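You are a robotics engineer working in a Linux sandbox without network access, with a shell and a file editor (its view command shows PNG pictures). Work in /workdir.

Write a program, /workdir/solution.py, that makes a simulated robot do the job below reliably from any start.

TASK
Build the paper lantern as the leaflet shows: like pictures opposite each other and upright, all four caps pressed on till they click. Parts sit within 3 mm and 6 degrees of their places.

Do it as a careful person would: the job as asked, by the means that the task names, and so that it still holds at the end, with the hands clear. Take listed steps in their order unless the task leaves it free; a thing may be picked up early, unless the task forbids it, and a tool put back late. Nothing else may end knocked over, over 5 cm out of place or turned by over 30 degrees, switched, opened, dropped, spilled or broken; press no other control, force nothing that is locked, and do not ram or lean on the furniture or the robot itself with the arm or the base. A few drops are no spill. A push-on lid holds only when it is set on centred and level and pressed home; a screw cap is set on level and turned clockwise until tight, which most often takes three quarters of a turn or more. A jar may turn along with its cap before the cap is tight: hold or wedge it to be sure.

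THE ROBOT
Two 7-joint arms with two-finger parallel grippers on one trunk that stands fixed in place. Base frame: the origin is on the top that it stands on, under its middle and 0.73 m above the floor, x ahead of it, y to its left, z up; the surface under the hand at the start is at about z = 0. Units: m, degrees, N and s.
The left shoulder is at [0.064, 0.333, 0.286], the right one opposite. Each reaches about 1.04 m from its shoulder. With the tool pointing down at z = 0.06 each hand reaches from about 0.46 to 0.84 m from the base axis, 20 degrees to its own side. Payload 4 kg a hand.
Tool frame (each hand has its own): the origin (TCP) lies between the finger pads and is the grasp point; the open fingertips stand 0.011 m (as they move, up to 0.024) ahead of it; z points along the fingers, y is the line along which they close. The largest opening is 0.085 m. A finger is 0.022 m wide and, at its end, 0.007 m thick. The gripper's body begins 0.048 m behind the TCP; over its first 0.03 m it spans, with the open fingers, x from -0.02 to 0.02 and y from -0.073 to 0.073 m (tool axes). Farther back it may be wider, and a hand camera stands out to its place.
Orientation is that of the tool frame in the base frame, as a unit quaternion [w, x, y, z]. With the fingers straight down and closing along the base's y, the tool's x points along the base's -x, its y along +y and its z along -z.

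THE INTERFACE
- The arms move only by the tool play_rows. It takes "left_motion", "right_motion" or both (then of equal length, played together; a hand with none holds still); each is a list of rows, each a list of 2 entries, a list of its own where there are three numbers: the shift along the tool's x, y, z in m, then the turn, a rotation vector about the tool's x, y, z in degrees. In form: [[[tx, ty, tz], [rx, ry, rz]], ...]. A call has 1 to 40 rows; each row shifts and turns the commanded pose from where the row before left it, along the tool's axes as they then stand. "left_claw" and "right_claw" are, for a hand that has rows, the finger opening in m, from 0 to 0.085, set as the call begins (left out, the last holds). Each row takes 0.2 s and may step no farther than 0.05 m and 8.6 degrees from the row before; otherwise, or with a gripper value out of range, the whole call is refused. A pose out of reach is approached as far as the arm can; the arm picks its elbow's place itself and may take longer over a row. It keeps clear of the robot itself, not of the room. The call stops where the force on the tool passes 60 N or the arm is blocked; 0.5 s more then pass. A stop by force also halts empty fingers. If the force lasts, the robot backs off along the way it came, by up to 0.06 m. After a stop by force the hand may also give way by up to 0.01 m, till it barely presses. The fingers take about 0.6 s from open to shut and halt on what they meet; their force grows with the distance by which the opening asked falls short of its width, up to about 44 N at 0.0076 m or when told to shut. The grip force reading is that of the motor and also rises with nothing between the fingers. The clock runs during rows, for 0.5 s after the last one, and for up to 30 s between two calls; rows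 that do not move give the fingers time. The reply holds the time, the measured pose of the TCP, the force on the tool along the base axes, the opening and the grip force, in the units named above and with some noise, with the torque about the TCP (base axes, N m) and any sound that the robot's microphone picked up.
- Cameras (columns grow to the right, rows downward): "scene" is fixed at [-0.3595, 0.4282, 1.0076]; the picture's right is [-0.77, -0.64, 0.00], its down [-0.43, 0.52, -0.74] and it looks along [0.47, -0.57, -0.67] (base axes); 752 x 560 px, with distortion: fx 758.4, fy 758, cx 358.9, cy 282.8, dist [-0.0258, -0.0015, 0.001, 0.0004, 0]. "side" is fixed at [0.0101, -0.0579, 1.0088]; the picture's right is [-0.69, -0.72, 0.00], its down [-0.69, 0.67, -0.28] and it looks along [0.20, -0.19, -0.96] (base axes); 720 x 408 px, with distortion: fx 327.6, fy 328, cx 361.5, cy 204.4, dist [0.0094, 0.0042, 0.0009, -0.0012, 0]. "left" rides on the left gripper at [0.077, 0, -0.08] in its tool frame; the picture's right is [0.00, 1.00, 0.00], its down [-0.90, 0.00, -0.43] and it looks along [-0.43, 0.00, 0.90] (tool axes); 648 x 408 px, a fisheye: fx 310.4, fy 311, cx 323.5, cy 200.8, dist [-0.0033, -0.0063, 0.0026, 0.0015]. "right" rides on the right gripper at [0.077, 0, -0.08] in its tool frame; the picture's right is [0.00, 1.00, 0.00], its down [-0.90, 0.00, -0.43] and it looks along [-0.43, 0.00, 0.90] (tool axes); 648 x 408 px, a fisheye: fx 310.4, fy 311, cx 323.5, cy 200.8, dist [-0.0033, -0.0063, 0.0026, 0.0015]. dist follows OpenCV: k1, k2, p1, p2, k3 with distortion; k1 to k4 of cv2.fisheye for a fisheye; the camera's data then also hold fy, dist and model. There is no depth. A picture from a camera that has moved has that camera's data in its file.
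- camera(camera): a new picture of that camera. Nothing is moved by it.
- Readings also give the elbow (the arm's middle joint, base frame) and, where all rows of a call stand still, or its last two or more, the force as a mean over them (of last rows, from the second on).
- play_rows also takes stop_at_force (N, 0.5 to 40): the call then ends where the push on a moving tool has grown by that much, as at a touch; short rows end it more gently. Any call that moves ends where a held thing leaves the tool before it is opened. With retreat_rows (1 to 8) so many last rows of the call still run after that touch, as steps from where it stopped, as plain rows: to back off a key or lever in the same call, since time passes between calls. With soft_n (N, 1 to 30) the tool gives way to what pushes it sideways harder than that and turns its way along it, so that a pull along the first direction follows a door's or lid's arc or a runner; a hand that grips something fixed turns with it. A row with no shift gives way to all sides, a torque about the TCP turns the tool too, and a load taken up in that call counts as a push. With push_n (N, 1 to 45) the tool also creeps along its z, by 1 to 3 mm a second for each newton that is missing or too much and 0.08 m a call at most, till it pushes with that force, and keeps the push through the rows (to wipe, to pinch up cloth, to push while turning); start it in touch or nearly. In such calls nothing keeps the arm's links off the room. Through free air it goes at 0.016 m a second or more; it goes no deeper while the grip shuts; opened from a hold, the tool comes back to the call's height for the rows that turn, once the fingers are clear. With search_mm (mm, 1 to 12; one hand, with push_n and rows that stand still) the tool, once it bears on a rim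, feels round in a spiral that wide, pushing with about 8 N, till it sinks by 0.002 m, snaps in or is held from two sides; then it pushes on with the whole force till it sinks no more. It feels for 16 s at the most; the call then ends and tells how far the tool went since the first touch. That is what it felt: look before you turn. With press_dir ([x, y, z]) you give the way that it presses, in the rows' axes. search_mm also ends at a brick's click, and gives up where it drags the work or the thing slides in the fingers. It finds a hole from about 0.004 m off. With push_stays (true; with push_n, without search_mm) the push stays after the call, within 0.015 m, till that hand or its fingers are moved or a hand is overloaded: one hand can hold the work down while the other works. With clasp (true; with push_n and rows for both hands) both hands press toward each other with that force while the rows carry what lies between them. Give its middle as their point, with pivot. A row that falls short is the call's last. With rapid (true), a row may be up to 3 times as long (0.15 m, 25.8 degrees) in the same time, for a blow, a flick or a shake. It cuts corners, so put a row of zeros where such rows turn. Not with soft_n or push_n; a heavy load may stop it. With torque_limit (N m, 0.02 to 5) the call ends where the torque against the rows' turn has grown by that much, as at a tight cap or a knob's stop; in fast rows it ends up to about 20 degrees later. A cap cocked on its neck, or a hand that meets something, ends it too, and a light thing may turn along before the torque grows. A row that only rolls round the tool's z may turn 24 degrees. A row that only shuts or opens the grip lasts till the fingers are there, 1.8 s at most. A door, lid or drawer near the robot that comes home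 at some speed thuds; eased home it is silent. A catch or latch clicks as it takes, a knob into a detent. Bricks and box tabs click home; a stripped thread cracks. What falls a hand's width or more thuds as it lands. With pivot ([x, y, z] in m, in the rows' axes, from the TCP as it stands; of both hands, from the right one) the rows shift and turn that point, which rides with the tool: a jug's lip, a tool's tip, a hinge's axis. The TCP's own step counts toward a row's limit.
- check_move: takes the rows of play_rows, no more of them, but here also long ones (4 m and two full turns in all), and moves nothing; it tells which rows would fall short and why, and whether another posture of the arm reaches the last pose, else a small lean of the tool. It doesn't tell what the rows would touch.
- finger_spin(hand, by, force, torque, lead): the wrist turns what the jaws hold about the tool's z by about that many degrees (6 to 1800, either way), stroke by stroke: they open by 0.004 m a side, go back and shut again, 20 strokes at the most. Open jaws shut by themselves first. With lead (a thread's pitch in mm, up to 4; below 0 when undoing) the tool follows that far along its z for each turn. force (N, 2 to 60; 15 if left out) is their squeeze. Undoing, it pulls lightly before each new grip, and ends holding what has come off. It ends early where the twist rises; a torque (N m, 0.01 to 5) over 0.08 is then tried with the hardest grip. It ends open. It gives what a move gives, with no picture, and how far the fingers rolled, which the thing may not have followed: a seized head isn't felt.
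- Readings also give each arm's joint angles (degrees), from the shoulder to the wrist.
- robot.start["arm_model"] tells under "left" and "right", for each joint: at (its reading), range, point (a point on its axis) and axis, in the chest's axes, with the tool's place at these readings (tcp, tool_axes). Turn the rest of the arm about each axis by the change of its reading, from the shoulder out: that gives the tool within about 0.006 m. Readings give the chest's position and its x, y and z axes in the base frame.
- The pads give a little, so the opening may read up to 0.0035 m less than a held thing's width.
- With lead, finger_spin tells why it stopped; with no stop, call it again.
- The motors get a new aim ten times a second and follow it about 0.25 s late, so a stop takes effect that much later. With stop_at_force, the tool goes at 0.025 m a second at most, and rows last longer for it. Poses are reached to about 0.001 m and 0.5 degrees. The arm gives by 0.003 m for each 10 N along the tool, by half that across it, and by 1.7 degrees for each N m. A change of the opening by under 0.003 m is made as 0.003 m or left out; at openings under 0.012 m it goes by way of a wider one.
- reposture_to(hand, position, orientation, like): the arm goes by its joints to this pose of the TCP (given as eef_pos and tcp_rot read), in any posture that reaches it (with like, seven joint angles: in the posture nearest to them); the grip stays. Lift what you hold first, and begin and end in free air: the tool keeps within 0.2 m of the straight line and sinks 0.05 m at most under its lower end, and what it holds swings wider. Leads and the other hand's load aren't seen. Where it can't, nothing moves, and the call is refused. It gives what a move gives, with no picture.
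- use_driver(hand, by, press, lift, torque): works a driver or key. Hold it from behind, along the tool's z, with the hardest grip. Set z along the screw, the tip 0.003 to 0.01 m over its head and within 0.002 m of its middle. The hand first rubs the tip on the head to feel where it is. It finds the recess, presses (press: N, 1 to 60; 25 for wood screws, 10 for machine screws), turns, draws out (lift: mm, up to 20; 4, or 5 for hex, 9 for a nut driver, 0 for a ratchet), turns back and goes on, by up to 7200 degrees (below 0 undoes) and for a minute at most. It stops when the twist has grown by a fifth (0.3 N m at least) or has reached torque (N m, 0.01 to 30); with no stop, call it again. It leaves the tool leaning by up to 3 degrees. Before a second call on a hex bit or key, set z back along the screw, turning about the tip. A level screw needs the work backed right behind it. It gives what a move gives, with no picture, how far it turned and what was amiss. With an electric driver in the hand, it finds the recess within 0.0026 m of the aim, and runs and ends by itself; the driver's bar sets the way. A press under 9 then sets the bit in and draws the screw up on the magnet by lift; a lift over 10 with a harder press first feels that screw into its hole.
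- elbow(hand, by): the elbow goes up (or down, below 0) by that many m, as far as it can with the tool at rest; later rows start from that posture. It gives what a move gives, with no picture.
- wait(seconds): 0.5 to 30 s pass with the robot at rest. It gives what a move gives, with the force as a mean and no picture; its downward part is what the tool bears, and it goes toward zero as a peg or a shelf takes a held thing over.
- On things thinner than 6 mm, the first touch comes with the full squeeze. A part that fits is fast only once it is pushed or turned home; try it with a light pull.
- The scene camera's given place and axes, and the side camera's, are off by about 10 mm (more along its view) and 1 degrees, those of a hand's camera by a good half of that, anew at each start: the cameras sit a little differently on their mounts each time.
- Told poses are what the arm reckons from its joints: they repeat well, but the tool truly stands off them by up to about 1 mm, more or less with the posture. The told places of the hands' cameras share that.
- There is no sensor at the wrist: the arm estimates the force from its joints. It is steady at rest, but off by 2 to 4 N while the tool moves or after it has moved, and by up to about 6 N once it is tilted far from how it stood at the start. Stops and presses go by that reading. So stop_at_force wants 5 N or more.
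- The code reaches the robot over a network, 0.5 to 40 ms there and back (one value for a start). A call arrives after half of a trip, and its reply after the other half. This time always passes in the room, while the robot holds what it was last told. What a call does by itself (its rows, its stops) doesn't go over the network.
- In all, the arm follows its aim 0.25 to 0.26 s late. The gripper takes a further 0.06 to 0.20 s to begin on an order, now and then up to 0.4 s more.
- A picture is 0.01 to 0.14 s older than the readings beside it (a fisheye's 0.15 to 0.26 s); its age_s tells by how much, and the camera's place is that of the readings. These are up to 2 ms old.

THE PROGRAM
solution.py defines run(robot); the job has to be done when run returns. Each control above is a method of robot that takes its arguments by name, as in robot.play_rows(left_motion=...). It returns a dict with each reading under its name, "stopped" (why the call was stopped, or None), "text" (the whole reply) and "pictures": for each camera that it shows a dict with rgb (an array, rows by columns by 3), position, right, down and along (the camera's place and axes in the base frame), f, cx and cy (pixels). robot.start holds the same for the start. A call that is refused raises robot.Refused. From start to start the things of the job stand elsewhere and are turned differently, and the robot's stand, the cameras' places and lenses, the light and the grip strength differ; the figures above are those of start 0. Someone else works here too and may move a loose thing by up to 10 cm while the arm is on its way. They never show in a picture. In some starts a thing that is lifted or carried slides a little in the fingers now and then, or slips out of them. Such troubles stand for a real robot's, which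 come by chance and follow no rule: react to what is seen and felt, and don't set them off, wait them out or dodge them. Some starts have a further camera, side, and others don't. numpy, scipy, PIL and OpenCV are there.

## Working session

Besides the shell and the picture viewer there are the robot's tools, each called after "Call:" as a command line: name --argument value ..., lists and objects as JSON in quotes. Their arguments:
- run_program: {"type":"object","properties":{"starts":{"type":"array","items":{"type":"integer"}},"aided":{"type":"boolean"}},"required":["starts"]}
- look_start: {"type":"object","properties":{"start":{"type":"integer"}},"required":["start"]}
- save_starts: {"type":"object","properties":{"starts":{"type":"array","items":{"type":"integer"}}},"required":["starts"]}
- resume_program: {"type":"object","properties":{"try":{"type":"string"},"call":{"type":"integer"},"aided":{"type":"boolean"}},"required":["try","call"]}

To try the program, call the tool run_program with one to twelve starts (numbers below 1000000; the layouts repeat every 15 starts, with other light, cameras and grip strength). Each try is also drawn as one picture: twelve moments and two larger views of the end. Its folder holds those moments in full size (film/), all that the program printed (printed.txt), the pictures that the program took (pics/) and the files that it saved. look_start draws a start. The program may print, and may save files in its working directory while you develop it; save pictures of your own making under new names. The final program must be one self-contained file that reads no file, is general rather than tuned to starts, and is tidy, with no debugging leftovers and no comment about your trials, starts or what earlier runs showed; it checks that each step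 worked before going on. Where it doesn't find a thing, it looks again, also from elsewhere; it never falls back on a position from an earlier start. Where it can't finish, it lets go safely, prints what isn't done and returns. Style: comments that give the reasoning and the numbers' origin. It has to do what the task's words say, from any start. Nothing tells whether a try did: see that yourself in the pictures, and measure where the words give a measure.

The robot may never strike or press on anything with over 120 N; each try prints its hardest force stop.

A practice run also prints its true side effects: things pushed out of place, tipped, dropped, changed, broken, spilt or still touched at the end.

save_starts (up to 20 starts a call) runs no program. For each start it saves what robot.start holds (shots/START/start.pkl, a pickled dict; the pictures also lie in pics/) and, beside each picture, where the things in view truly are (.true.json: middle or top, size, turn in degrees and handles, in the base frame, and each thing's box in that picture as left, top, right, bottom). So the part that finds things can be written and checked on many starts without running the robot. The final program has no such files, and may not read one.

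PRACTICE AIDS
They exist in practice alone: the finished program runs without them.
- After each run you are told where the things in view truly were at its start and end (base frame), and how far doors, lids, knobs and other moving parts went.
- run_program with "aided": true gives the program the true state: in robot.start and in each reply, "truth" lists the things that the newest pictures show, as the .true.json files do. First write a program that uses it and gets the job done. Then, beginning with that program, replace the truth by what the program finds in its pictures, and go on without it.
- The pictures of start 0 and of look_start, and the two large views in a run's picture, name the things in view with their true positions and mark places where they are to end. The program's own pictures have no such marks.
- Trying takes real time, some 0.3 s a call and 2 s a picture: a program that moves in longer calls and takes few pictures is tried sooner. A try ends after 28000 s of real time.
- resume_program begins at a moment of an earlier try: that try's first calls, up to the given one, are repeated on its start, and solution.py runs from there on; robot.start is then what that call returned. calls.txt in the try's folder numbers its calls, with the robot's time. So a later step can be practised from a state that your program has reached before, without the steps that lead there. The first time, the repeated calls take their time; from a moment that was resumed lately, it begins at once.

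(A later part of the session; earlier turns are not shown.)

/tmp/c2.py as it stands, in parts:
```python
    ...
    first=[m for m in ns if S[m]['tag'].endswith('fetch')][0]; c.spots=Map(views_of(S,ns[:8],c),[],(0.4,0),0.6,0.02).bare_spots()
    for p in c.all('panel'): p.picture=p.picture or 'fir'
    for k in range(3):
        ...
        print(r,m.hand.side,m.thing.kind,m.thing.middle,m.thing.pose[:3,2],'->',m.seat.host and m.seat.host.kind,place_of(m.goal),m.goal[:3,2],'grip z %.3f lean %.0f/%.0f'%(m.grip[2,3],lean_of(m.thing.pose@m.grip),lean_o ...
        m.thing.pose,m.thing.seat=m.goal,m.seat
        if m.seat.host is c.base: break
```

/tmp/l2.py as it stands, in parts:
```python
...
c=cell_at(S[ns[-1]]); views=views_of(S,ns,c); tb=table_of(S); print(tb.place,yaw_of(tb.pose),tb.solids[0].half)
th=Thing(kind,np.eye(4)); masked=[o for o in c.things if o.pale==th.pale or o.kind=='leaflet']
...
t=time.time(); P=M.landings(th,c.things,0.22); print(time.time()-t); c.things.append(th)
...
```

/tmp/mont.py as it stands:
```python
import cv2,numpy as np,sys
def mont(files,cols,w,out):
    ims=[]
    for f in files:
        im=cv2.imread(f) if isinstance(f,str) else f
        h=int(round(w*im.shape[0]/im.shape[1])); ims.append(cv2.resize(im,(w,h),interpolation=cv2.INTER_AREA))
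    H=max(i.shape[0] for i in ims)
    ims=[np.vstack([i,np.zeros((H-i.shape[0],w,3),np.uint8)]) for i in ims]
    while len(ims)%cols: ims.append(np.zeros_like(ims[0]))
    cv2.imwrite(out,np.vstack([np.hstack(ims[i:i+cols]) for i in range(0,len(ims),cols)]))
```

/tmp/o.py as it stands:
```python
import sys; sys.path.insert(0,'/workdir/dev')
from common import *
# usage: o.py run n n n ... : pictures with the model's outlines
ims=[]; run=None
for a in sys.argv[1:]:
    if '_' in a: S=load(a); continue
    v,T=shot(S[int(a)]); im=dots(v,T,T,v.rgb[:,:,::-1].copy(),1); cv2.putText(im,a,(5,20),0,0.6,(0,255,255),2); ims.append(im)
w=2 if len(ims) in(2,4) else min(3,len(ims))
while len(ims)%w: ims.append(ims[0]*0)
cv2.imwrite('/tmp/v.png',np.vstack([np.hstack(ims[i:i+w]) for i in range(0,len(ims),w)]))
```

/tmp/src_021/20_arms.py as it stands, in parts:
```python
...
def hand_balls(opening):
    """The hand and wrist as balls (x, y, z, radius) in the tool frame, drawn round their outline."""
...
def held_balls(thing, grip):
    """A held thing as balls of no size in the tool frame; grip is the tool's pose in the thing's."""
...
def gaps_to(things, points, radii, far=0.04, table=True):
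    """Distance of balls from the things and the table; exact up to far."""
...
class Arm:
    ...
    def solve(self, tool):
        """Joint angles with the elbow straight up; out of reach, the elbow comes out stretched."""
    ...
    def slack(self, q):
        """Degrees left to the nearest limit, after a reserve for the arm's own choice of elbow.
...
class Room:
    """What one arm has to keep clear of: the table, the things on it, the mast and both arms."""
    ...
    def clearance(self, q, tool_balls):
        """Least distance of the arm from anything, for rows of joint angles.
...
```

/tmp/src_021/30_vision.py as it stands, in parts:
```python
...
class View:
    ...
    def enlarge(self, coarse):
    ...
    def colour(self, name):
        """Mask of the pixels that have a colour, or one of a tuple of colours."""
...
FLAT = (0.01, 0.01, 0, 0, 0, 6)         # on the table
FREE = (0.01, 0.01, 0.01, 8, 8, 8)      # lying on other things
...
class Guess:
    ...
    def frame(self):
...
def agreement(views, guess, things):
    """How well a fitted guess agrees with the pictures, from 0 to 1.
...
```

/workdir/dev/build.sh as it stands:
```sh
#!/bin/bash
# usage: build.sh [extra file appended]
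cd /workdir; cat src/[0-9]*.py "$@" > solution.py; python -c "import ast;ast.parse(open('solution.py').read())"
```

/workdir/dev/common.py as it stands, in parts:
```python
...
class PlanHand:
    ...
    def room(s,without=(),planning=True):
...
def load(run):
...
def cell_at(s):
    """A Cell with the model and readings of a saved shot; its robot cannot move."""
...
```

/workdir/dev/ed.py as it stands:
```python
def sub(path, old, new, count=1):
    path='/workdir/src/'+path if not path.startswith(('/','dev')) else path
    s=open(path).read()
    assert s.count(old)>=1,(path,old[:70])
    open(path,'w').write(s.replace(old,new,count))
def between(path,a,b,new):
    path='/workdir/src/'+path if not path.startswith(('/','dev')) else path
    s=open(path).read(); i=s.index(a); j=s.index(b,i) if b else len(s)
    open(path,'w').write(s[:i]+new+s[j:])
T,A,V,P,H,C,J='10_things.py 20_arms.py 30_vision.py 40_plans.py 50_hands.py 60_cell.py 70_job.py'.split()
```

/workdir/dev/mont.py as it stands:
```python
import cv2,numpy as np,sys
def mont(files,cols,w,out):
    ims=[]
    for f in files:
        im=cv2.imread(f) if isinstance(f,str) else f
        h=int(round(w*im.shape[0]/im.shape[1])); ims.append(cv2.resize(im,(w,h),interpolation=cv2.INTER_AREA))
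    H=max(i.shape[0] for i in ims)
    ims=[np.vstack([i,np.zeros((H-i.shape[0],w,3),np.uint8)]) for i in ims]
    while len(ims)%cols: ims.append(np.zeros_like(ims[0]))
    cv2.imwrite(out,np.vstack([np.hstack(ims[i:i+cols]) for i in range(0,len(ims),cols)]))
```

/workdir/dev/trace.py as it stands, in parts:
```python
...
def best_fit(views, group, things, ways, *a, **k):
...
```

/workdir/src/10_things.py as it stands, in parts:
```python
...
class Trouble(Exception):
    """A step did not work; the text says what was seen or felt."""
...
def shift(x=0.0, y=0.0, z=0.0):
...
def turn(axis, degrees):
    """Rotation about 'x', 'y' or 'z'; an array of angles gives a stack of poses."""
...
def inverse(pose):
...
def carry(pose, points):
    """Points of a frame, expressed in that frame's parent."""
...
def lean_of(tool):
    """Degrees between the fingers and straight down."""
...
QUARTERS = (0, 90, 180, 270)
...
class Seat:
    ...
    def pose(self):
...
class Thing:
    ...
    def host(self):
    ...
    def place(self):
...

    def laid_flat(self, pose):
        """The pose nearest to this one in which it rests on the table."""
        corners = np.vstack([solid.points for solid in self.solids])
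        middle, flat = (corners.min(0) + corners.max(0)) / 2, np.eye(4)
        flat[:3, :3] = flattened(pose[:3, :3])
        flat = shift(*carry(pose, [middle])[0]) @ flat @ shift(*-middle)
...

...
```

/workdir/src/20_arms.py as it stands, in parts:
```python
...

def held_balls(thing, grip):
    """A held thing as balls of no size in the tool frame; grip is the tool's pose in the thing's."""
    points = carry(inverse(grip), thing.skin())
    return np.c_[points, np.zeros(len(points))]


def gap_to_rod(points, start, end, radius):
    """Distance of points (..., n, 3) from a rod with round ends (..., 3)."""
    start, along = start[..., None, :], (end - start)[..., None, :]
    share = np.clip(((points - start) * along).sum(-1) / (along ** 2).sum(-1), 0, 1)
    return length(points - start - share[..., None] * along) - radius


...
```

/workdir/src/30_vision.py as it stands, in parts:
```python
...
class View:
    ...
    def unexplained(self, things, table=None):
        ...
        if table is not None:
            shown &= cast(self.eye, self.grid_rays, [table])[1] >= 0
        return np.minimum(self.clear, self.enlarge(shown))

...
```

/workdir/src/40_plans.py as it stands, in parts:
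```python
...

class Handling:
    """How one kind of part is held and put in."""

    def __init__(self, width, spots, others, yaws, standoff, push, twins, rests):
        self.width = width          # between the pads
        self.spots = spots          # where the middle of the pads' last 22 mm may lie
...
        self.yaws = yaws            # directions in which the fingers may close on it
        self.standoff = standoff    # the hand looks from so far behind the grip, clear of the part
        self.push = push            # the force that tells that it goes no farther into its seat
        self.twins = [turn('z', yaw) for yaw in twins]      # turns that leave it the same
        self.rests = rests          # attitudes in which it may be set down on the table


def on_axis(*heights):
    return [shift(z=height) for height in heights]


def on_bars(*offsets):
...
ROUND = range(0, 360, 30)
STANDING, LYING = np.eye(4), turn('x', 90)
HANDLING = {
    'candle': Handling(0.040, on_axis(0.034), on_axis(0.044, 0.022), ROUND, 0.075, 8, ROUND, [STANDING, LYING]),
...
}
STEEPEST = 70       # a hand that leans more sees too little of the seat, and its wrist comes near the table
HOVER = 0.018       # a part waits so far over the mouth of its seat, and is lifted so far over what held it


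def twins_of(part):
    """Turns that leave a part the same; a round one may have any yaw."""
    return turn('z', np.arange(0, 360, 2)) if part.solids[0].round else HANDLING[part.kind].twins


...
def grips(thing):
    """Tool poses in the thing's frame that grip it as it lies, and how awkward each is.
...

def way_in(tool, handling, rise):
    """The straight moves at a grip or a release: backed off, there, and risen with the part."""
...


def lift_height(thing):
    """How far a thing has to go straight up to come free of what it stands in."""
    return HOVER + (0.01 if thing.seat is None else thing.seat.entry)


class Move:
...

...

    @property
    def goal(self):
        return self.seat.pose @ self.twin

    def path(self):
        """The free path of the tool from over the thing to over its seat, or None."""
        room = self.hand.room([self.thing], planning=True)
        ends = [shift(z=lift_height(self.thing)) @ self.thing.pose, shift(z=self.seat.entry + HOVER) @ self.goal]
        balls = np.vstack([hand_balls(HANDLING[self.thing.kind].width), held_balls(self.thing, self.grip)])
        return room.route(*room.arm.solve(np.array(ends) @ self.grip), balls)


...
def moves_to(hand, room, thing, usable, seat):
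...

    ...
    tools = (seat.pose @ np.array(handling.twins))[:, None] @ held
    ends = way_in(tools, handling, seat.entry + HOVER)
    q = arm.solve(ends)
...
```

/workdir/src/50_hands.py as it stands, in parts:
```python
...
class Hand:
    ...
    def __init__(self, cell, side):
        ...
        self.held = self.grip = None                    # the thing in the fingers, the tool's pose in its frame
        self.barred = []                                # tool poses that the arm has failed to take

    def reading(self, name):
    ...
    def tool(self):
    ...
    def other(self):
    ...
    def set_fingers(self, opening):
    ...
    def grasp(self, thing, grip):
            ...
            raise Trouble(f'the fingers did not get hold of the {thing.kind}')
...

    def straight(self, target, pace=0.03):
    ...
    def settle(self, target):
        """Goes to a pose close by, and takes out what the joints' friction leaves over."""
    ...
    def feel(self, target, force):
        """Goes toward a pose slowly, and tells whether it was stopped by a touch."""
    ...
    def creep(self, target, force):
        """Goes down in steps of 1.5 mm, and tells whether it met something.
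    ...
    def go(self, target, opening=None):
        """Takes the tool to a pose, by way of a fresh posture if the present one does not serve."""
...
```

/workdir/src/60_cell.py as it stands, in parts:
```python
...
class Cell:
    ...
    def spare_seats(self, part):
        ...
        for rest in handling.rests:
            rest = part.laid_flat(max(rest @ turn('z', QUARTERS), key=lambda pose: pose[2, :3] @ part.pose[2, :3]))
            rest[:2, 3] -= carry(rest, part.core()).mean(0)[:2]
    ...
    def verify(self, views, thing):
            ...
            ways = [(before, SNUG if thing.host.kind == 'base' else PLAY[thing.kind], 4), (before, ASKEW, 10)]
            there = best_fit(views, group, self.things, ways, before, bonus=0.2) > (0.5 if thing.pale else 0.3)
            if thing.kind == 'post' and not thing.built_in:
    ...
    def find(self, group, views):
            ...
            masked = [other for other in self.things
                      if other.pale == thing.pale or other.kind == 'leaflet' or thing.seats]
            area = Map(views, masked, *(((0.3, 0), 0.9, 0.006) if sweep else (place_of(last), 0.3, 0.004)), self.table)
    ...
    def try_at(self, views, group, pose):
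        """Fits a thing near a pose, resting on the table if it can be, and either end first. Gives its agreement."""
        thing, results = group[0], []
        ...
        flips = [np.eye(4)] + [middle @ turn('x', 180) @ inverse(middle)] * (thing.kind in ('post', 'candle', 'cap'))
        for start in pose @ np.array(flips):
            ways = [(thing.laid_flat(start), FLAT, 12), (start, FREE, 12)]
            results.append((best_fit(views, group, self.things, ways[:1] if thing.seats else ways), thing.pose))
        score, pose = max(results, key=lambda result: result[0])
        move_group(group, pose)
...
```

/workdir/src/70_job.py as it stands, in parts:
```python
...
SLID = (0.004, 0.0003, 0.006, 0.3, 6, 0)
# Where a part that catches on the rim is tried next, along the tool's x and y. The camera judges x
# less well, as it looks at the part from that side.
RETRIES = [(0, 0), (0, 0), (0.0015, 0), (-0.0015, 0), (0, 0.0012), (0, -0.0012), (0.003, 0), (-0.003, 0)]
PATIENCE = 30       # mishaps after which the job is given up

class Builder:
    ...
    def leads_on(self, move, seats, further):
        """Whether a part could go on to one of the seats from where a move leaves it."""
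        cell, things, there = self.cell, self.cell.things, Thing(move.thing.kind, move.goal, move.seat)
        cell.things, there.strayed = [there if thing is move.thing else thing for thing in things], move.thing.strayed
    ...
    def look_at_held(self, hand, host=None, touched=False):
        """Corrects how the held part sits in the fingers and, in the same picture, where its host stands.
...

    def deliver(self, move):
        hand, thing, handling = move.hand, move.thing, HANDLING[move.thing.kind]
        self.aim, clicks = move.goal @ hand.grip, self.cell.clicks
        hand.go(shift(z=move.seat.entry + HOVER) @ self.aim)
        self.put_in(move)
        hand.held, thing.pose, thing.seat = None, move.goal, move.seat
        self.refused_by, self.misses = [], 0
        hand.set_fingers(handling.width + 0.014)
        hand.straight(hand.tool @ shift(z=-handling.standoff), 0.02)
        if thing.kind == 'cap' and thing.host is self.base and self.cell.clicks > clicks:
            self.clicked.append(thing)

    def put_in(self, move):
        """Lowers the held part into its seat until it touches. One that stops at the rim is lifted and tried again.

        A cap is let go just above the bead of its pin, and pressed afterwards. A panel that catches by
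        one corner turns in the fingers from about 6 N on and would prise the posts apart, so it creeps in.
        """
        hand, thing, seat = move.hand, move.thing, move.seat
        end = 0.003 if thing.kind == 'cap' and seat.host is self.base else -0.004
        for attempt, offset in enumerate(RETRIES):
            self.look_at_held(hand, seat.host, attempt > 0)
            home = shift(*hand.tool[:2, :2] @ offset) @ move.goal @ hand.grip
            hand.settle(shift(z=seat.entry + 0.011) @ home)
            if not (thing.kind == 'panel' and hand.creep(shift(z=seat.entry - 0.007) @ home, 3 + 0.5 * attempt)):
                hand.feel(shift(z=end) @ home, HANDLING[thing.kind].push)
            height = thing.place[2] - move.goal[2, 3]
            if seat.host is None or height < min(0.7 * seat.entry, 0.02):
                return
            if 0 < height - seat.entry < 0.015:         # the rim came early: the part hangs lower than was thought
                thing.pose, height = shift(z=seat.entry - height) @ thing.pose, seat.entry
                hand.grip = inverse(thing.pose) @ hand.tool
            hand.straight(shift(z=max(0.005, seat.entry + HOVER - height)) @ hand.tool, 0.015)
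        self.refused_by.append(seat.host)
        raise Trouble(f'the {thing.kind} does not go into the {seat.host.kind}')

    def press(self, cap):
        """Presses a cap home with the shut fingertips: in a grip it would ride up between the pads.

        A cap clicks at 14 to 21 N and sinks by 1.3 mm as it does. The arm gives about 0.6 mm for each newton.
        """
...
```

```bash
cd /workdir; r=runs/022_start51; grep -n "" $r/printed.txt | sed -n '/MOVE.*cap/,$p' | grep -v END | cut -c1-150 | sed -n '1,34p'; grep -E "^7(0[5-9]|1[0-4]) " $r/log.txt | cut -c1-200; echo; r=runs/022_start47; grep -B4 -A8 "did not get hold" $r/printed.txt | cut -c1-150
```

```text
130:MOVE [579] t=849 right cap [ 0.594 -0.158  0.   ] to base cost 1 lean 0/0 cpu 1.3
131:    [583] fetch cap(1) 0.85 by [-0.7  0.5  0. ] 0.0 err [0.2 0.7 0. ] 0.2 t0 
132:    [598] look_at_held cap(1) 0.96 by [ 0.  -0.   0.3] 0.1 err [-0.1  0.6  0.2] 0.5 t0 
133:    [602] look_at_held cap(1) 0.81 by [ 0.1 -0.  -0.1] 0.0 err [-0.2  0.5  0.2] -0.3 t1 
134:    [602] look_at_held base(11) 0.80 by [-0.7 -0.   0. ] 0.1 err [-1.   1.2  0.1] -0.1 t0 
135:    [615] check_part base(12) 0.81 by [ 0.1 -0.4  0. ] 0.2 err [-0.9  0.8  0.1] -0.3 t0 
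136:    [615] check_part cap(1) 0.38 by [ 0.  0. -0.] 0.0 err [-0.8  0.2 -2. ] -0.3 t0 
137:  [629] t=899.6 play_rows  ['heard: snap'] [0.4533, -0.0625, 0.2149] F [-1.3, 0.7, 16.0] 0.0 14.9
138:MOVE [633] t=904 left cap [0.658 0.089 0.   ] to base cost 0 lean 0/0 cpu 0.8
139:    [641] fetch cap(1) 0.78 by [-1.  -0.7  0. ] 0.0 err [-0.4  0.   0. ] -0.0 t0 
140:    [653] look_at_held cap(1) 0.94 by [-0.  -0.5 -0.5] 0.2 err [ 0.3  0.7 -0.7] -0.3 t0 
141:    [657] look_at_held cap(1) 0.94 by [-0.  -0.   0.1] 0.0 err [0.1 0.7 0.4] -0.3 t1 
142:    [657] look_at_held base(12) 0.63 by [ 0.4 -0.3  0. ] 0.1 err [-0.5  0.6  0.1] -0.3 t0 
143:    [670] check_part base(13) 0.75 by [ 0.2 -0.1  0. ] 0.0 err [-0.3  0.5  0.1] -0.3 t0 
144:    [670] check_part cap(1) 0.79 by [ 0.1 -0.   2.1] 0.0 err [0.4 0.6 0.1] -0.3 t0 
145:  [683] t=963.6 play_rows  ['heard: snap'] [0.4267, 0.0495, 0.2142] F [-0.4, 1.1, 13.4] 0.0 14.9
146:MOVE [687] t=968 left cap [ 0.561 -0.031  0.   ] to base cost 0 lean 0/0 cpu 0.8
147:    [691] fetch cap(1) 0.82 by [-0.5 -0.2  0. ] 0.0 err [0.3 0.9 0. ] -0.3 t0 
148:    [706] look_at_held cap(1) 0.96 by [-0.3  0.   0.7] 0.1 err [-0.3  0.7 -0.5] 0.3 t1 
149:    [710] look_at_held cap(1) 0.16 by [-0.  0.  0.] 0.0 err [  6.1  -2.2 -44. ] 0.3 t15 
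150:    [710] look_at_held base(13) 0.63 by [ 0.2 -0.1  0. ] 0.0 err [-0.1  0.4  0.1] -0.3 t0 
151:  [712] t=993.2 play_rows stopped in row 5 (left hand): the force on the tool changed  [] [0.3144, 0.0211, 0.2019] F [-0.2, 0.3, 1.2] 0.0196 16.9
152:  [713] t=994.3 play_rows  ['heard: thud'] [0.3149, 0.0216, 0.2016] F [-0.5, 0.2, 0.4] 0.0364 0.2
153:    [720] check_part base(14) 0.76 by [-0.1  0.2  0. ] 0.2 err [-0.2  0.7  0.1] -0.4 t0 
154:    [720] check_part cap(1) 0.49 by [ 0. -0. -0.] 0.0 err [-112.2  -26.6   -0. ] -0.4 t0 
155:Going on after this: the fingers met no cap
156:    [753] review base(13) 0.79 by [-0.2 -0.1  0. ] 0.2 err [-0.4  0.6  0.1] -0.6 t0 
157:    [753] find cap(1) 0.19 by [4.4 3.2 0.4] 29.8 err [-107.8  -23.3    0.4] 0.4 t0 
158:    [753] find cap(1) 0.00 by [  -4.4   -3.1 -169.4] 179.9 err [ 10.8  25.6 -26. ] 0.4 t87 
159:    [753] find cap(1) 0.30 by [ 85.5 -82.1  -3.4] 83.1 err [-50.3   7.6  -3. ] -0.5 t0 
160:    [753] find cap(1) 0.22 by [-10.1   8.3   7.7] 178.4 err [-60.4  15.8   4.7] -0.3 t0 
161:    [753] find cap(1) 0.30 by [12.8 71.2 -5.3] 150.7 err [ -9.6 -34.3  -8.3] 0.3 t0 
162:    [753] find cap(1) 0.36 by [ 5.1 -9.7 -0.3] 180.0 err [ -4.4 -44.   -8.6] -0.1 t0 
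163:    [753] find cap(1) 0.19 by [  0.4 -15.5  -2.3] 96.4 err [ -4.  -59.5 -10.9] -0.4 t0 
705 984.8 l command<_dropping<steady_look 1 [0. 0. 0.]  -> [0.56, -0.0305, 0.0546] lean 0.5 yaw -0.7 F [1.0, 0.0, -0.9] op 0.022 24.5 q [30, 56, -13, 65, 13, 60, -43] 
708 989.3 l command<_dropping<travel 17 [-254.   -19.6 -170.6]  -> [0.3131, 0.0219, 0.2243] lean 0.5 yaw -15.7 F [0.3, 0.9, -0.5] op 0.0196 16.2 q [33, 19, -23, 102, 9, 61, -43] 
709 990.0 l command<_dropping<steady_look 1 [0. 0. 0.]  -> [0.3133, 0.0218, 0.2241] lean 0.4 yaw -15.7 F [0.3, 0.9, -0.5] op 0.0196 16.5 q [33, 19, -23, 102, 9, 61, -43] 
711 991.3 l command<_dropping<straight 1 [ 0.7 -0.3  6. ]  -> [0.3143, 0.0219, 0.2181] lean 0.2 yaw -16.3 F [-0.9, 0.6, -0.2] op 0.0196 17.0 q [33, 20, -23, 102, 9, 60, -43] 
712 993.2 l command<_dropping<feel 5 [-0.2  0.1 20. ]  -> [0.3144, 0.0211, 0.2019] lean 0.1 yaw -16.4 F [-0.2, 0.3, 1.2] op 0.0196 16.9 q [33, 21, -23, 104, 10, 57, -44] stopped in row 5 (left hand): 
713 994.3 l command<_dropping<set_fingers 2 [0. 0. 0.] 0.036 -> [0.3149, 0.0216, 0.2016] lean 0.1 yaw -16.4 F [-0.5, 0.2, 0.4] op 0.0364 0.2 q [33, 21, -23, 104, 10, 57, -43] 
714 995.5 l command<_dropping<straight 3 [ -0.  -0. -55.]  -> [0.3141, 0.0219, 0.2571] lean 0.2 yaw -16.3 F [0.7, 0.3, -1.1] op 0.0364 0.1 q [32, 17, -23, 98, 7, 67, -42] 

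    [702] check_part cap(1) 0.74 by [-0.2 -0.   0. ] 0.0 err [-1.   0.2 -2. ] -0.1 t0 
  [715] t=951.1 play_rows  ['heard: snap'] [0.2849, 0.2796, 0.2143] F [0.7, 0.9, 12.6] 0.0 26.9
MOVE [718] t=955 left cap [0.566 0.173 0.   ] to base cost 1 lean 0/0 cpu 0.4
    [722] fetch cap(1) 0.81 by [-0.2  0.6  0. ] 0.0 err [0.2 1.  0. ] -0.2 t0 
Going on after this: the fingers did not get hold of the cap
    [748] review base(13) 0.88 by [0.1 0.7 0. ] 0.0 err [-0.2  0.1  0.1] -0.1 t0 
    [748] review cap(1) 0.00 by [0. 0. 0.] 0.0 err [  1.2 -71.    0. ] -0.2 t0 
    [748] review cap(1) 0.84 by [0.1 0.8 0. ] 0.0 err [0.5 0.2 0. ] 0.2 t0 
    [748] find cap(1) 0.93 by [-1.2 71.1  0. ] 103.8 err [0.  0.1 0. ] -0.4 t0 
    [748] find cap(1) 0.88 by [-0.2  0.2 -5.2] 170.4 err [-0.2  0.3 -5.2] 0.1 t0 
    [748] find cap(1) 0.34 by [-193.7   26.1  162.5] 22.8 err [86.3 -7.8 -6.5] -0.2 t0 
    [748] find cap(1) 0.25 by [-0.7  0.6 13.4] 179.7 err [85.6 -7.2  6.9] -0.1 t0 
    [748] find cap(1) 0.60 by [-35.8  -5.8   1.3] 120.3 err [ 50.5 -13.6  -5.2] 0.1 t0 
```

```bash
cd /workdir; r=runs/022_start45; grep -n "" $r/printed.txt | sed -n '/crown slipped/,$p' | grep -v END | cut -c1-170 | sed -n '1,40p'; r=runs/022_start50; grep -n "" $r/printed.txt | sed -n '/cap slipped/,$p' | grep -v END | cut -c1-170 | tail -12
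```

```text
201:Going on after this: the crown slipped out of the right hand
202:    [829] review post rack(1) 0.79 by [-0.9 -0.2  0. ] 0.3 
203:    [829] review cap(1) 0.74 by [-0.4 -0.5  0. ] 0.0 err [-0.7 -0.8  0. ] -0.0 t0 
204:    [829] review cap(1) 0.66 by [-0.  0. -0.] 0.0 err [-1.7 -0.6 -7.7] -0.4 t0 
205:    [829] find crown(1) 0.87 by [ -31.8  -17.9 -202.2] 81.3 err [ 0.4 -1.4  0.1] -0.4 t0 
206:    [829] find crown(1) 0.01 by [-95.8 -38.4  69.9] 118.3 err [-95.5 -39.8  70. ] -3.3 t0 
207:    [829] find crown(1) 0.01 by [177.6 152.2  -0. ] 119.9 err [ 82.1 112.4  70. ] -13.1 t0 
208:    [841] confirm crown(1) 0.77 by [-1.1  0.8 -1.6] 0.5 err [-0.7 -0.5 -1.5] -0.4 t0 
209:MOVE [841] t=1304 right crown [ 0.162 -0.555 -0.002] to base cost 33 lean 15/15 cpu 0.8
210:    [848] fetch crown(1) 0.79 by [ 1.1 -0.3  0. ] 0.1 err [ 0.4 -0.8 -1.5] -0.4 t0 
211:    [863] look_at_held crown(1) 0.85 by [ 0.2 -0.1  1. ] 0.2 err [ 0.3 -1.7 -0.1] -0.4 t0 
212:    [867] look_at_held crown(1) 0.86 by [-0.5 -0.5  0.2] 0.2 err [ 0.1 -0.2  0.5] 0.4 t0 
213:    [867] look_at_held base(10) 0.82 by [0.7 0.4 0. ] 0.1 err [ 0.4 -0.2  0.1] 0.3 t0 
214:  [872] t=1343.2 play_rows stopped in row 8 (right hand): the force on the tool changed [] [0.3016, -0.2419, 0.1837] F [-1.3, 0.3, 1.6] 0.0299 26.7
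215:    [880] check_part base(11) 0.80 by [0.1 0.1 0. ] 0.1 err [ 0.5 -0.1  0.1] 0.4 t0 
216:    [880] check_part crown(1) 0.86 by [ 0.1 -0.1 -0. ] 0.1 err [ 0.6 -0.2  0.1] 0.5 t0 
217:Going on after this: every way with the cap has failed once
218:Cannot finish: neither arm can bring the cap to its place
219:Not done: put in 4 cap
235:real time 1419 s, cpu 501 s
236:                                                                                                                                                                      
161:    [770] find cap(1) 0.24 by [-102.    60.3   -0.7] 103.6 err [-66.  -48.6  -8.5] 0.4 t0 
162:    [770] find cap(1) 0.31 by [15.9 14.1 -0.1] 179.9 err [-50.1 -34.5  -8.6] -0.5 t0 
163:    [770] find cap(1) 0.62 by [ 159.3  -72.4 -160.4] 168.7 err [-0.8 -3.   0. ] -0.3 t88 
164:    [770] find cap(1) 0.66 by [ 2.   2.1 -0. ] 180.0 err [ 1.2 -0.9  0. ] 0.3 t88 
165:    [770] find cap(1) 0.16 by [-143.    73.5  159.8] 172.0 err [-31.8 -31.4  -9.2] 0.1 t0 
166:    [770] find cap(1) 0.14 by [  4.6 -11.2   7. ] 179.8 err [-27.2 -42.5  -2.1] -0.0 t0 
167:    [782] confirm cap(1) 0.61 by [ 0.3 -0.1  0. ] 1.0 err [ 1.6 -1.   0. ] 0.3 t88 
168:    [782] confirm cap(1) 0.50 by [-1.9 -1.9  0. ] 180.0 err [-0.3 -2.9  0. ] 0.5 t88 
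169:Cannot finish: neither arm can bring the cap to its place
170:Not done: put in 2 cap
187:real time 1024 s, cpu 194 s
188:                                                                                                                                                                      
```

```bash
cd /workdir; export OPENBLAS_NUM_THREADS=1; python /tmp/c1.py 022_start49 | cut -c1-220; grep -E "find|confirm" runs/022_start46/printed.txt | sed -n '/cap/p' | head -14 | cut -c1-130; python - <<'EOF'
import sys; sys.path.insert(0,'/workdir/dev')
from common import *
for r in ('022_start46','022_start49','022_start51'):
    S=load(r); print(r,[(n,S[n]['tag'].split('/')[0][:5]) for n in S if n>{'6':815,'9':318,'1':725}[r[-1]]][:14])
EOF
```

```text
022_start49 put in 4 post [ 0.249 -0.539  0.094] [-0.002  0.001  1.   ] [-0.87  -0.494 -0.001] [([0.124, -0.308, 0.01], 90)]
   left grips 36 usable 0 [] moves [0, 0, 0, 0] spare 0
   right grips 36 usable 10 [0.0, 15.0, 30.0, 45.0, 60.0] moves [2, 4, 4, 2] spare 3
    [835] find cap(1) 0.59 by [  43.3 -274.    68.7] 153.6 err [71.9  2.4 -0. ] 0.4 t0 
    [835] find cap(1) 0.36 by [-10.1  -9.   -0.5] 180.0 err [61.8 -6.7 -0.6] 0.3 t0 
    [835] find cap(1) 0.56 by [ 32.8 -37.5 -12.8] 140.8 err [-40.2  39.9 -12.8] 0.5 t0 
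    [835] find cap(1) 0.58 by [-6.6  9.4 -4.9] 179.9 err [-46.8  49.3 -17.7] -0.5 t0 
    [835] find cap(1) 0.43 by [-70.2  -8.1  15. ] 137.4 err [ 28.  -33.8  -2.7] 0.3 t0 
    [835] find cap(1) 0.32 by [7.3 8.  7.1] 179.9 err [ 35.2 -25.8   4.4] 0.2 t0 
    [854] confirm cap(1) 0.26 by [3.6 6.5 5.3] 1.9 err [75.5  8.8  5.3] -0.4 t0 
    [854] confirm cap(1) 0.13 by [ -8.4 -17.6  -9.8] 179.5 err [67.1 -8.8 -4.5] -0.5 t0 
    [866] confirm cap(1) 0.14 by [-0.1 -0.3 -4.8] 1.2 err [-46.9  49.  -22.5] 0.2 t0 
    [866] confirm cap(1) 0.12 by [  9.7 -11.5   8.5] 179.0 err [-37.2  37.5 -14. ] 0.4 t0 
    [881] confirm cap(1) 0.34 by [-7.7 -2.6  1.6] 0.3 err [ 20.3 -36.4  -1.1] 0.5 t0 
    [881] confirm cap(1) 0.22 by [13.4 18.2  2.9] 179.8 err [ 33.7 -18.3   1.8] 0.2 t0 
    [916] find cap(1) 0.45 by [  25.8 -389.9   59.6] 144.5 err [-90.6 -38.5  -9.1] 0.3 t0 
    [916] find cap(1) 0.60 by [17.5  7.9 -3.8] 179.8 err [-73.  -30.7 -12.9] 0.4 t0 
022_start46 [(816, 'stead'), (827, 'stead'), (831, 'stead'), (835, 'stead'), (843, 'stead'), (847, 'stead'), (854, 'stead'), (858, 'stead'), (862, 'stead'), (866, 'stead'), (873, 'stead'), (877, 'stead'), (881, 'stead'), (885, 'stead')]
022_start49 [(331, 'stead'), (338, 'stead'), (342, 'stead'), (346, 'stead'), (350, 'stead'), (354, 'stead'), (358, 'stead'), (362, 'stead'), (366, 'stead'), (370, 'stead')]
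022_start51 [(742, 'stead'), (749, 'stead'), (753, 'stead'), (761, 'stead'), (768, 'stead'), (772, 'stead'), (780, 'stead'), (784, 'stead'), (791, 'stead'), (799, 'stead'), (804, 'stead'), (808, 'stead'), (812, 'stead'), (817, 'stead')]
```

```bash
cd /workdir; export OPENBLAS_NUM_THREADS=1; python /tmp/o.py 022_start46 827 831 835 022_start51 749 022_start49 331 022_start50 774
```

```text
(no output)
```

View /tmp/v.png

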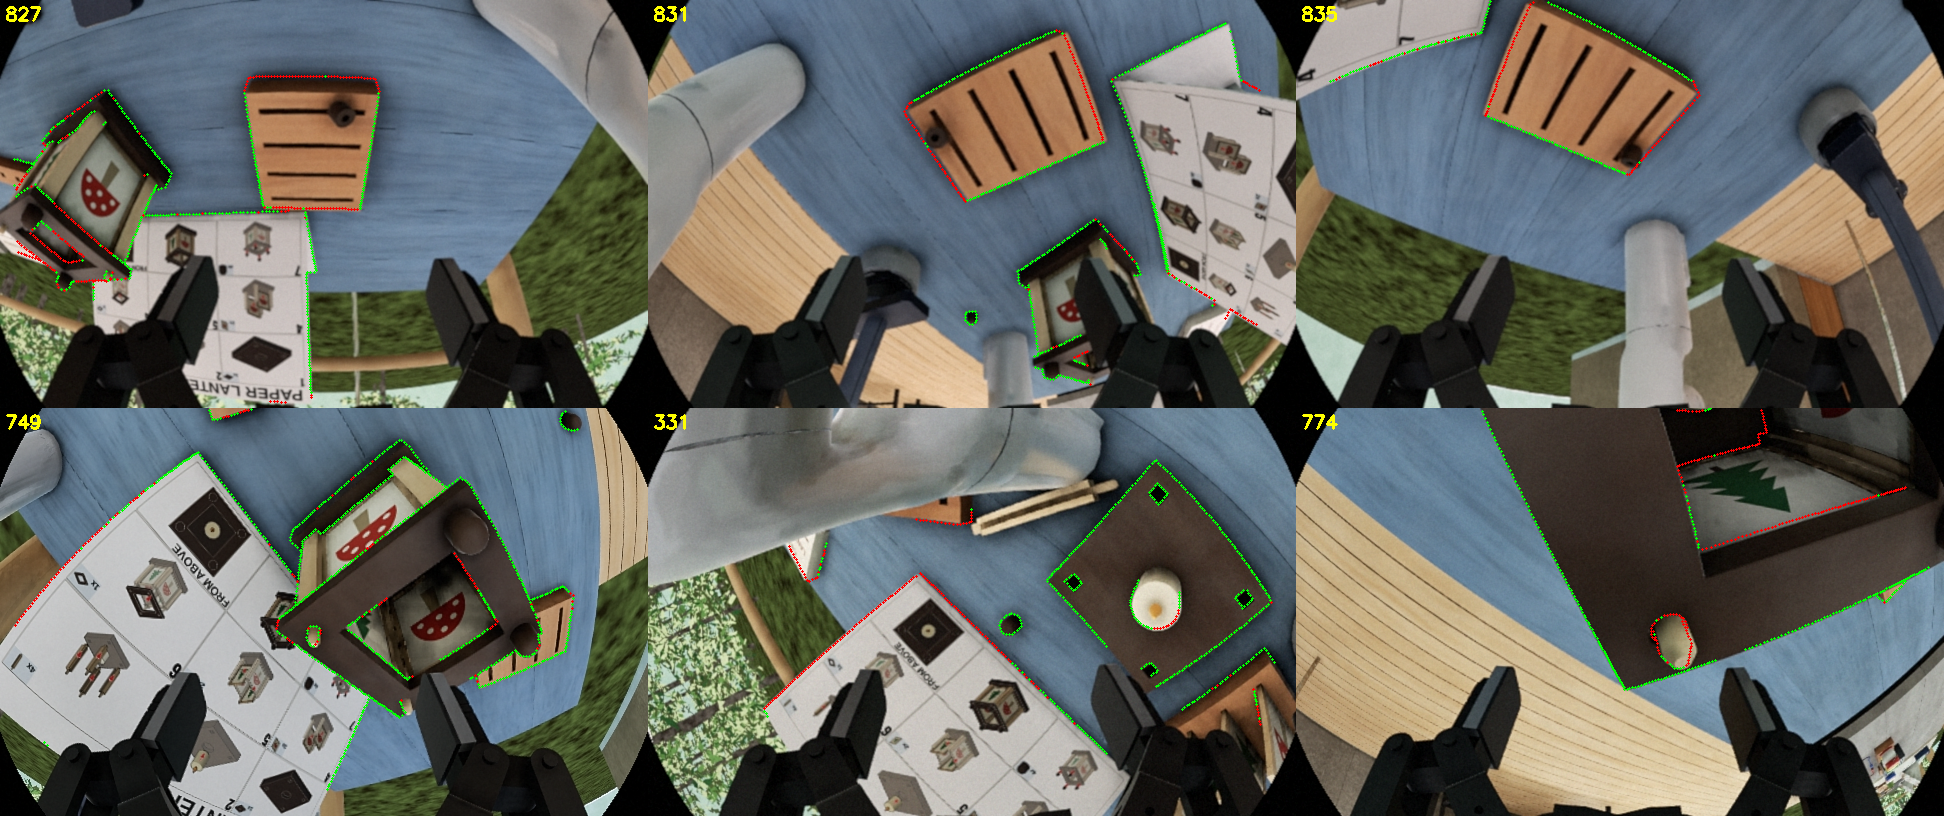

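```bash
cd /workdir; cat > /tmp/e.py <<'EOF'
import sys; sys.path.insert(0,'dev')
from ed import *
# ---- sag
between(P,'class Handling:','def on_axis','''class Handling:
    """How one kind of part is held and put in."""

    def __init__(self, width, spots, others, yaws, standoff, sag, push, twins, rests):
        self.width = width          # between the pads
        self.spots = spots          # where the middle of the pads' last 22 mm may lie
        self.others = others        # more such spots, best first, for a part that has strayed
        self.yaws = yaws            # directions in which the fingers may close on it
        self.standoff = standoff    # the hand looks from so far behind the grip, clear of the part
        self.sag = sag              # so far it can slide down in the fingers and still be held
        self.hover = sag + 0.010    # it is lifted so far over what held it, and waits so far over its seat
        self.push = push            # the force that tells that it goes no farther into its seat
        self.twins = [turn('z', yaw) for yaw in twins]      # turns that leave it the same
        self.rests = rests          # attitudes in which it may be set down on the table


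''')
between(P,"HANDLING = {","STEEPEST =",'''DROPPED = shift(z=0.009)    # leaning fingers that stand a cap up reach below it, so it is let go from this high
HANDLING = {
    'candle': Handling(0.040, on_axis(0.034), on_axis(0.044, 0.022), ROUND,
                       0.075, 0.018, 8, ROUND, [STANDING, LYING]),
    'post': Handling(0.020, on_axis(0.123), on_axis(0.085, 0.105, 0.065, 0.136, 0.045, 0.026), QUARTERS,
                     0.080, 0.028, 12, [0], [LYING]),
    'panel': Handling(0.005, [shift(x, 0, 0.110) for x in (0, -0.015, 0.015)],
                      [shift(x, 0, z) for z in (0.114, 0.08) for x in (-0.036, 0.036)], (0, 180),
                      0.075, 0.028, 12, (0, 180), []),
    'crown': Handling(0.030, on_bars(0, -0.012, 0.012), on_bars(-0.026, 0.026), (0, 180),
                      0.075, 0.008, 12, QUARTERS, [STANDING]),
    'cap': Handling(0.022, on_axis(0.008), [], ROUND, 0.055, 0.008, 8, ROUND, [STANDING, DROPPED, LYING]),
}
''')
between(P,"HOVER = 0.018","\n\ndef twins_of","")
sub(P,"return HOVER + (0.01 if thing.seat is None else thing.seat.entry)","return HANDLING[thing.kind].hover + (0.01 if thing.seat is None else thing.seat.entry)")
between(P,"        room = self.hand.room([self.thing], planning=True)\n        ends","        return room.route",'''        room, handling = self.hand.room([self.thing], planning=True), HANDLING[self.thing.kind]
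        ends = [shift(z=lift_height(self.thing)) @ self.thing.pose,
                shift(z=self.seat.entry + handling.hover) @ self.goal]
        balls = np.vstack([hand_balls(handling.width), held_balls(self.thing, self.grip)])
''')
sub(P,"way_in(tools, handling, seat.entry + HOVER)","way_in(tools, handling, seat.entry + handling.hover)")
between(A,"def held_balls","def gap_to_rod","")
sub(P,"def way_in(",'''def held_balls(thing, grip):
    """A held thing, also as it would hang had it slid, as balls of no size in the tool frame.

    grip is the tool's pose in the thing's frame.
    """
    skin = thing.skin()
    points = carry(inverse(grip), np.vstack([skin, skin[skin[:, 2] < 0.015] - (0, 0, HANDLING[thing.kind].sag)]))
    return np.c_[points, np.zeros(len(points))]


def way_in(''')
sub(C,"rest = part.laid_flat(max(rest @ turn('z', QUARTERS), key=lambda pose: pose[2, :3] @ part.pose[2, :3]))","""rest = max(rest @ turn('z', QUARTERS), key=lambda pose: pose[2, :3] @ part.pose[2, :3])
            rest = shift(z=rest[2, 3]) @ part.laid_flat(rest)""")
between(J,"    def deliver(self","    def press(",'''    def deliver(self, move):
        hand, thing, handling = move.hand, move.thing, HANDLING[move.thing.kind]
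        self.aim, clicks = move.goal @ hand.grip, self.cell.clicks
        hand.go(shift(z=move.seat.entry + handling.hover) @ self.aim)
        self.put_in(move)
        hand.held, thing.pose, thing.seat = None, move.landing, move.seat
        self.refused_by, self.misses = [], 0
        hand.set_fingers(handling.width + 0.014)
        hand.straight(hand.tool @ shift(z=-handling.standoff), 0.02)
        if thing.kind == 'cap' and thing.host is self.base and self.cell.clicks > clicks:
            self.clicked.append(thing)

    def put_in(self, move):
        """Lowers the held part into its seat until it touches. One that stops early is lifted and tried again.

        A cap is let go just above the bead of its pin, and pressed afterwards. A panel that catches by
        one corner turns in the fingers from about 6 N on and would prise the posts apart, so it creeps in.
        """
        hand, thing, seat, handling = move.hand, move.thing, move.seat, HANDLING[move.thing.kind]
        end = 0.003 if thing.kind == 'cap' and seat.host is self.base else -0.004
        for attempt, offset in enumerate(RETRIES):
            self.look_at_held(hand, seat.host, attempt > 0)
            home = shift(*hand.tool[:2, :2] @ offset) @ move.goal @ hand.grip
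            hand.settle(shift(z=seat.entry + handling.hover) @ home)
            stopped = handling.sag > 0.01 and hand.feel(shift(z=seat.entry + 0.011) @ home, 8)
            if not stopped:
                hand.settle(shift(z=seat.entry + 0.011) @ home)
                stopped = thing.kind == 'panel' and hand.creep(shift(z=seat.entry - 0.007) @ home, 3 + 0.5 * attempt)
            if not stopped:
                hand.feel(shift(z=end) @ home, handling.push)
            height = thing.place[2] - move.goal[2, 3]
            if seat.host is None or height < min(0.7 * seat.entry, handling.hover):
                return
            if height > seat.entry:         # the rim came early: the part hangs lower than was thought
                thing.pose, end = shift(z=seat.entry - height) @ thing.pose, end - min(0.01, height - seat.entry)
                hand.grip, height = inverse(thing.pose) @ hand.tool, seat.entry
            hand.straight(shift(z=seat.entry + handling.hover - height) @ hand.tool, 0.015)
        self.refused_by.append(seat.host)
        raise Trouble(f'the {thing.kind} does not go into the {seat.host.kind}')

''')
sub(J,"thing.pose, end = shift(z=seat.entry - height) @ thing.pose, end - min(0.01, height - seat.entry)","thing.pose, end = shift(z=seat.entry - height) @ thing.pose, end - (height - seat.entry) * (end < 0)")
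between(J,"# Where a part that catches","PATIENCE",'''# Where a part is tried in turn, along the tool's x and y. The second try is set on the rim on purpose: that
# tells how far the part has slid. The camera judges x less well, as it looks at the part from that side.
RETRIES = [(0, 0), (0, 0.007), (0, 0), (0.0015, 0), (-0.0015, 0), (0, 0.0012), (0, -0.0012), (0.003, 0), (-0.003, 0)]
''')
sub(P,'''    def path(self):''','''    @property
    def landing(self):
        """Where the thing comes to rest when it is let go."""
        return self.goal if self.seat.host else self.thing.laid_flat(self.goal)

    def path(self):''')
sub(J,"Thing(move.thing.kind, move.goal, move.seat)","Thing(move.thing.kind, move.landing, move.seat)")
# ---- a cap that hangs by its dome
sub(J,'''        self.aim, clicks = move.goal @ hand.grip, self.cell.clicks
        hand.go(shift(z=move.seat.entry + handling.hover) @ self.aim)
''','''        self.aim, clicks = move.goal @ hand.grip, self.cell.clicks
        self.check_hold(move)
        hand.go(shift(z=move.seat.entry + handling.hover) @ self.aim)
        self.check_hold(move)
''')
sub(J,'''    def put_in(self, move):''','''    def check_hold(self, move):
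        """Fingers that have closed further hold a cap by its dome, where it tilts: it has to be gripped anew."""
        if move.thing.kind == 'cap' and move.seat.host and move.hand.reading('opening') < move.hand.gripped - 0.0008:
            self.refused_by.append(move.seat.host)
            raise Trouble('the cap has slid in the fingers')

    def put_in(self, move):''')
sub(H,"        self.barred = [] ","        self.gripped = None                             # the opening at which the fingers shut on it\n        self.barred = [] ")
sub(H,"        self.held, self.grip, thing.seat = thing, grip, None\n","        self.held, self.grip, self.gripped, thing.seat = thing, grip, self.reading('opening'), None\n")
# ---- masks and free fits
between(T,'''    @property
    def pale(self):''','''    @property
    def shades''','''    @property
    def tone(self):
        """Things of one tone cannot be told from each other by colour."""
        return 'pale' if self.solids[0].colour in ('wood', 'white') else self.solids[0].colour

''')
sub(C,"(0.5 if thing.pale else 0.3)","(0.5 if thing.tone == 'pale' else 0.3)")
sub(C,"other.pale == thing.pale","other.tone == thing.tone")
sub(V,"        return np.minimum(self.clear, self.enlarge(shown))","        return np.minimum(self.clear, cv2.erode(self.enlarge(shown), np.ones((5, 5))))")
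between(C,"        for start in pose @ np.array(flips):","        score, pose = max(results",'''        others = [other for other in self.things if other not in group]
        for start in pose @ np.array(flips):
            results.append((best_fit(views, group, self.things, [(thing.laid_flat(start), FLAT, 12)]), thing.pose))
            if not thing.seats and results[-1][0] < 0.8:
                score = best_fit(views, group, self.things, [(start, FREE, 12)])
                skin = carry(thing.pose, thing.skin(0.008))
                if thing.lowest > -0.002 and gaps_to(others, skin, 0, table=False).min() < 0.004:
                    results.append((score - 0.05, thing.pose))
''')
sub(C,'"""Fits a thing near a pose, resting on the table if it can be, and either end first. Gives its agreement."""','''"""Fits a thing near a pose, either end first, and gives its agreement.

        It lies flat on the table, unless something else is there to prop it.
        """''')
sub(T,'''    def laid_flat(self, pose):''','''    @property
    def lowest(self):
        return min(carry(self.pose, solid.points)[:, 2].min() for solid in self.solids)

    def laid_flat(self, pose):''')
EOF
python /tmp/e.py; dev/build.sh; grep -n "HOVER\|\.pale" src/*.py; sed -i 's/m.thing.pose,m.thing.seat=m.goal,m.seat/m.thing.pose,m.thing.seat=m.landing,m.seat/' /tmp/c2.py; sed -i "s/    for p in c.all('panel'): p.picture=p.picture or 'fir'/    for p in c.all('cap'): p.built_in=p.host is c.base\n&/" /tmp/c2.py; export OPENBLAS_NUM_THREADS=1; python /tmp/c2.py 022_start49 022_start50 | cut -c1-220; cat /tmp/l2.py
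```

```text
022_start49 neither arm can bring the post to its place 0.8s
022_start50 left cap [0.55  0.206 0.011] [-0.281  0.96   0.   ] -> None [ 0.234 -0.107  0.011] [0.707 0.707 0.   ] grip z 0.004 lean 15/15 28.7s
022_start50 left cap [ 0.24  -0.101  0.011] [0.707 0.707 0.   ] -> None [ 0.239 -0.2    0.009] [0. 0. 1.] grip z 0.018 lean 45/45 18.0s
022_start50 left cap [ 0.239 -0.2    0.011] [0. 0. 1.] -> base [0.478 0.202 0.169] [0. 0. 1.] grip z 0.027 lean 0/0 0.8s
import sys; sys.path.insert(0,'/workdir/dev')
from common import *
run=sys.argv[1]; S=load(run); kind=sys.argv[2]; ns=list(map(int,sys.argv[3:]))
c=cell_at(S[ns[-1]]); views=views_of(S,ns,c); tb=table_of(S); print(tb.place,yaw_of(tb.pose),tb.solids[0].half)
th=Thing(kind,np.eye(4)); masked=[o for o in c.things if o.pale==th.pale or o.kind=='leaflet']
M=Map(views,masked,place_of(views[0].hand.tool)[:2],0.3,0.004,tb)
t=time.time(); P=M.landings(th,c.things,0.22); print(time.time()-t); c.things.append(th)
for p in P:
    th.pose=p; m=th.middle; s=c.try_at(views,[th],p); print(m,p[:3,2],'%.2f'%s,th.middle,th.pose[:3,2],c.has_room(th), groove_signs(views,th,c.things) if kind=='post' else '')
print([(x['name'],x['centre'],x['yaw'],x['tilt']) for x in S[ns[-1]]['truth'] if NAMES.get(x['name'])==kind and x['tilt']>5])
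```

```bash
cd /workdir; cat > /tmp/e.py <<'EOF'
import sys; sys.path.insert(0,'dev')
from ed import *
sub(J,"            self.look_at_held(hand, seat.host, attempt > 0)\n","            if attempt != 1:\n                self.look_at_held(hand, seat.host, attempt > 1)\n")
EOF
python /tmp/e.py; dev/build.sh; export OPENBLAS_NUM_THREADS=1; python - <<'EOF'
import sys; sys.path.insert(0,'/workdir/dev')
from common import *
S=load('022_start49'); c=cell_at(S[370]); th=[t for t in c.things if t.strayed][0]; print(th.place,th.pose[:3,2],carry(th.pose,[(0,0,0.169)]))
G,cost=grips(th)
for h in c.hands:
    print(h.side,h.arm.foot,h.arm.low,h.arm.high)
    P=th.pose@G; q=h.arm.solve(P); sl=h.arm.slack(q); B=hand_balls(0.029)
    r=h.room([th],planning=True); cl=r.clearance(q,B); r0=Room(h.arm,[],h.other.arm,h.other.parked); c0=r0.clearance(q,B)
    for i in np.argsort(-np.minimum(sl/300,c0))[:5]: print('  z %.3f lean %.0f slack %.0f clear %.3f robot only %.3f'%(G[i][2,3],lean_of(P[i]),sl[i],cl[i],c0[i]),q[i].round())
EOF
sed -i 's/o.pale==th.pale/o.tone==th.tone/' /tmp/l2.py; python /tmp/l2.py 022_start46 cap 827 831 835 | cut -c1-200;  python /tmp/l2.py 022_start51 cap 742 749 753 | cut -c1-200;  python /tmp/l2.py 022_start50 cap $(python -c "
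import sys; sys.path.insert(0,'/workdir/dev')
from common import *
print(*[n for n in load('022_start50') if 753<n<=770])") | cut -c1-200
```

```text
[ 0.19 -0.36  0.01] [-0.79   0.613  0.   ] [[ 0.056 -0.256  0.01 ]]
left [0.06 0.33 0.  ] [-175. -126. -175.    2. -175. -117. -175.] [175. 126. 175. 145. 175. 117. 175.]
  z 0.041 lean 15 slack -4 clear -0.009 robot only -0.009 [-77.  82.   0.  11. -10.  99. -40.]
  z 0.026 lean 0 slack 28 clear -0.020 robot only -0.020 [-81.  67.   0.  43.  -0.  69. -43.]
  z 0.061 lean 15 slack 11 clear -0.023 robot only -0.023 [-78.  76.   0.  26. -10.  90. -40.]
  z 0.041 lean 15 slack -4 clear -0.029 robot only -0.029 [-77.  82.   0.  11. -10.  99. 140.]
  z 0.081 lean 15 slack 20 clear -0.033 robot only -0.033 [-79.  72.   0.  35. -10.  85. -40.]
right [ 0.06 -0.33  0.  ] [-175. -126. -175.    2. -175. -117. -175.] [175. 126. 175. 145. 175. 117. 175.]
  z 0.016 lean 45 slack 13 clear 0.002 robot only 0.003 [-28.  49.   0. 129.  10.  47.   0.]
  z 0.055 lean 45 slack 6 clear 0.001 robot only 0.003 [-27.  49.   0. 136.  12.  40.  -2.]
  z 0.035 lean 45 slack 9 clear 0.001 robot only 0.003 [-27.  49.   0. 133.  11.  43.  -0.]
  z 0.019 lean 30 slack 1 clear 0.003 robot only 0.003 [-25.  39.   0. 141.  13.  29.  -0.]
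  z 0.075 lean 45 slack 2 clear -0.007 robot only -0.007 [-26.  50.   0. 140.  15.  36.  -3.]
[ 0.33 -0.15  0.  ] 90.0 [0.7  0.37 0.  ]
2.0667495727539062
[0.204 0.17  0.04 ] [-0.031  0.143  0.989] 0.65 [0.204 0.169 0.038] [ 0.038 -0.223 -0.974] True 
[ 0.277 -0.128  0.174] [ 0.793 -0.555 -0.252] 0.45 [ 0.288 -0.135  0.171] [-0.792  0.556  0.252] True 
[ 0.255 -0.103  0.182] [-0.387 -0.286  0.877] 0.23 [ 0.253 -0.105  0.181] [-0.385 -0.285  0.878] True 
[('post cap', [0.204, 0.167, 0.039], 114.0, 153)]
[0.32 0.   0.  ] 90.0 [0.69 0.37 0.  ]
1.9771687984466553
[0.412 0.015 0.176] [ 0.017 -0.985  0.174] 0.26 [0.415 0.016 0.172] [ 0.009 -0.988  0.153] True 
[ 0.417 -0.016  0.165] [-0.296 -0.284 -0.912] 0.08 [ 0.419 -0.015  0.164] [-0.294 -0.286 -0.912] True 
[ 0.404 -0.05   0.177] [-0.763  0.644  0.059] 0.17 [ 0.404 -0.052  0.181] [-0.767  0.638  0.072] True 
[('post cap', [0.303, -0.003, 0.037], -173.0, 87)]
[0.3   0.335 0.   ] 45.0 [0.704 0.371 0.   ]
2.1803321838378906
[0.549 0.204 0.011] [-0.028  0.001 -1.   ] 0.53 [0.548 0.203 0.011] [ 0. -0.  1.] True 
[0.379 0.264 0.17 ] [ 0.976  0.215 -0.032] 0.22 [0.375 0.262 0.17 ] [ 0.975  0.222 -0.026] True 
[0.469 0.311 0.038] [0.889 0.447 0.096] 0.27 [0.465 0.307 0.038] [0.889 0.447 0.096] True 
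[('post cap', [0.549, 0.207, 0.011], 166.0, 88)]
```

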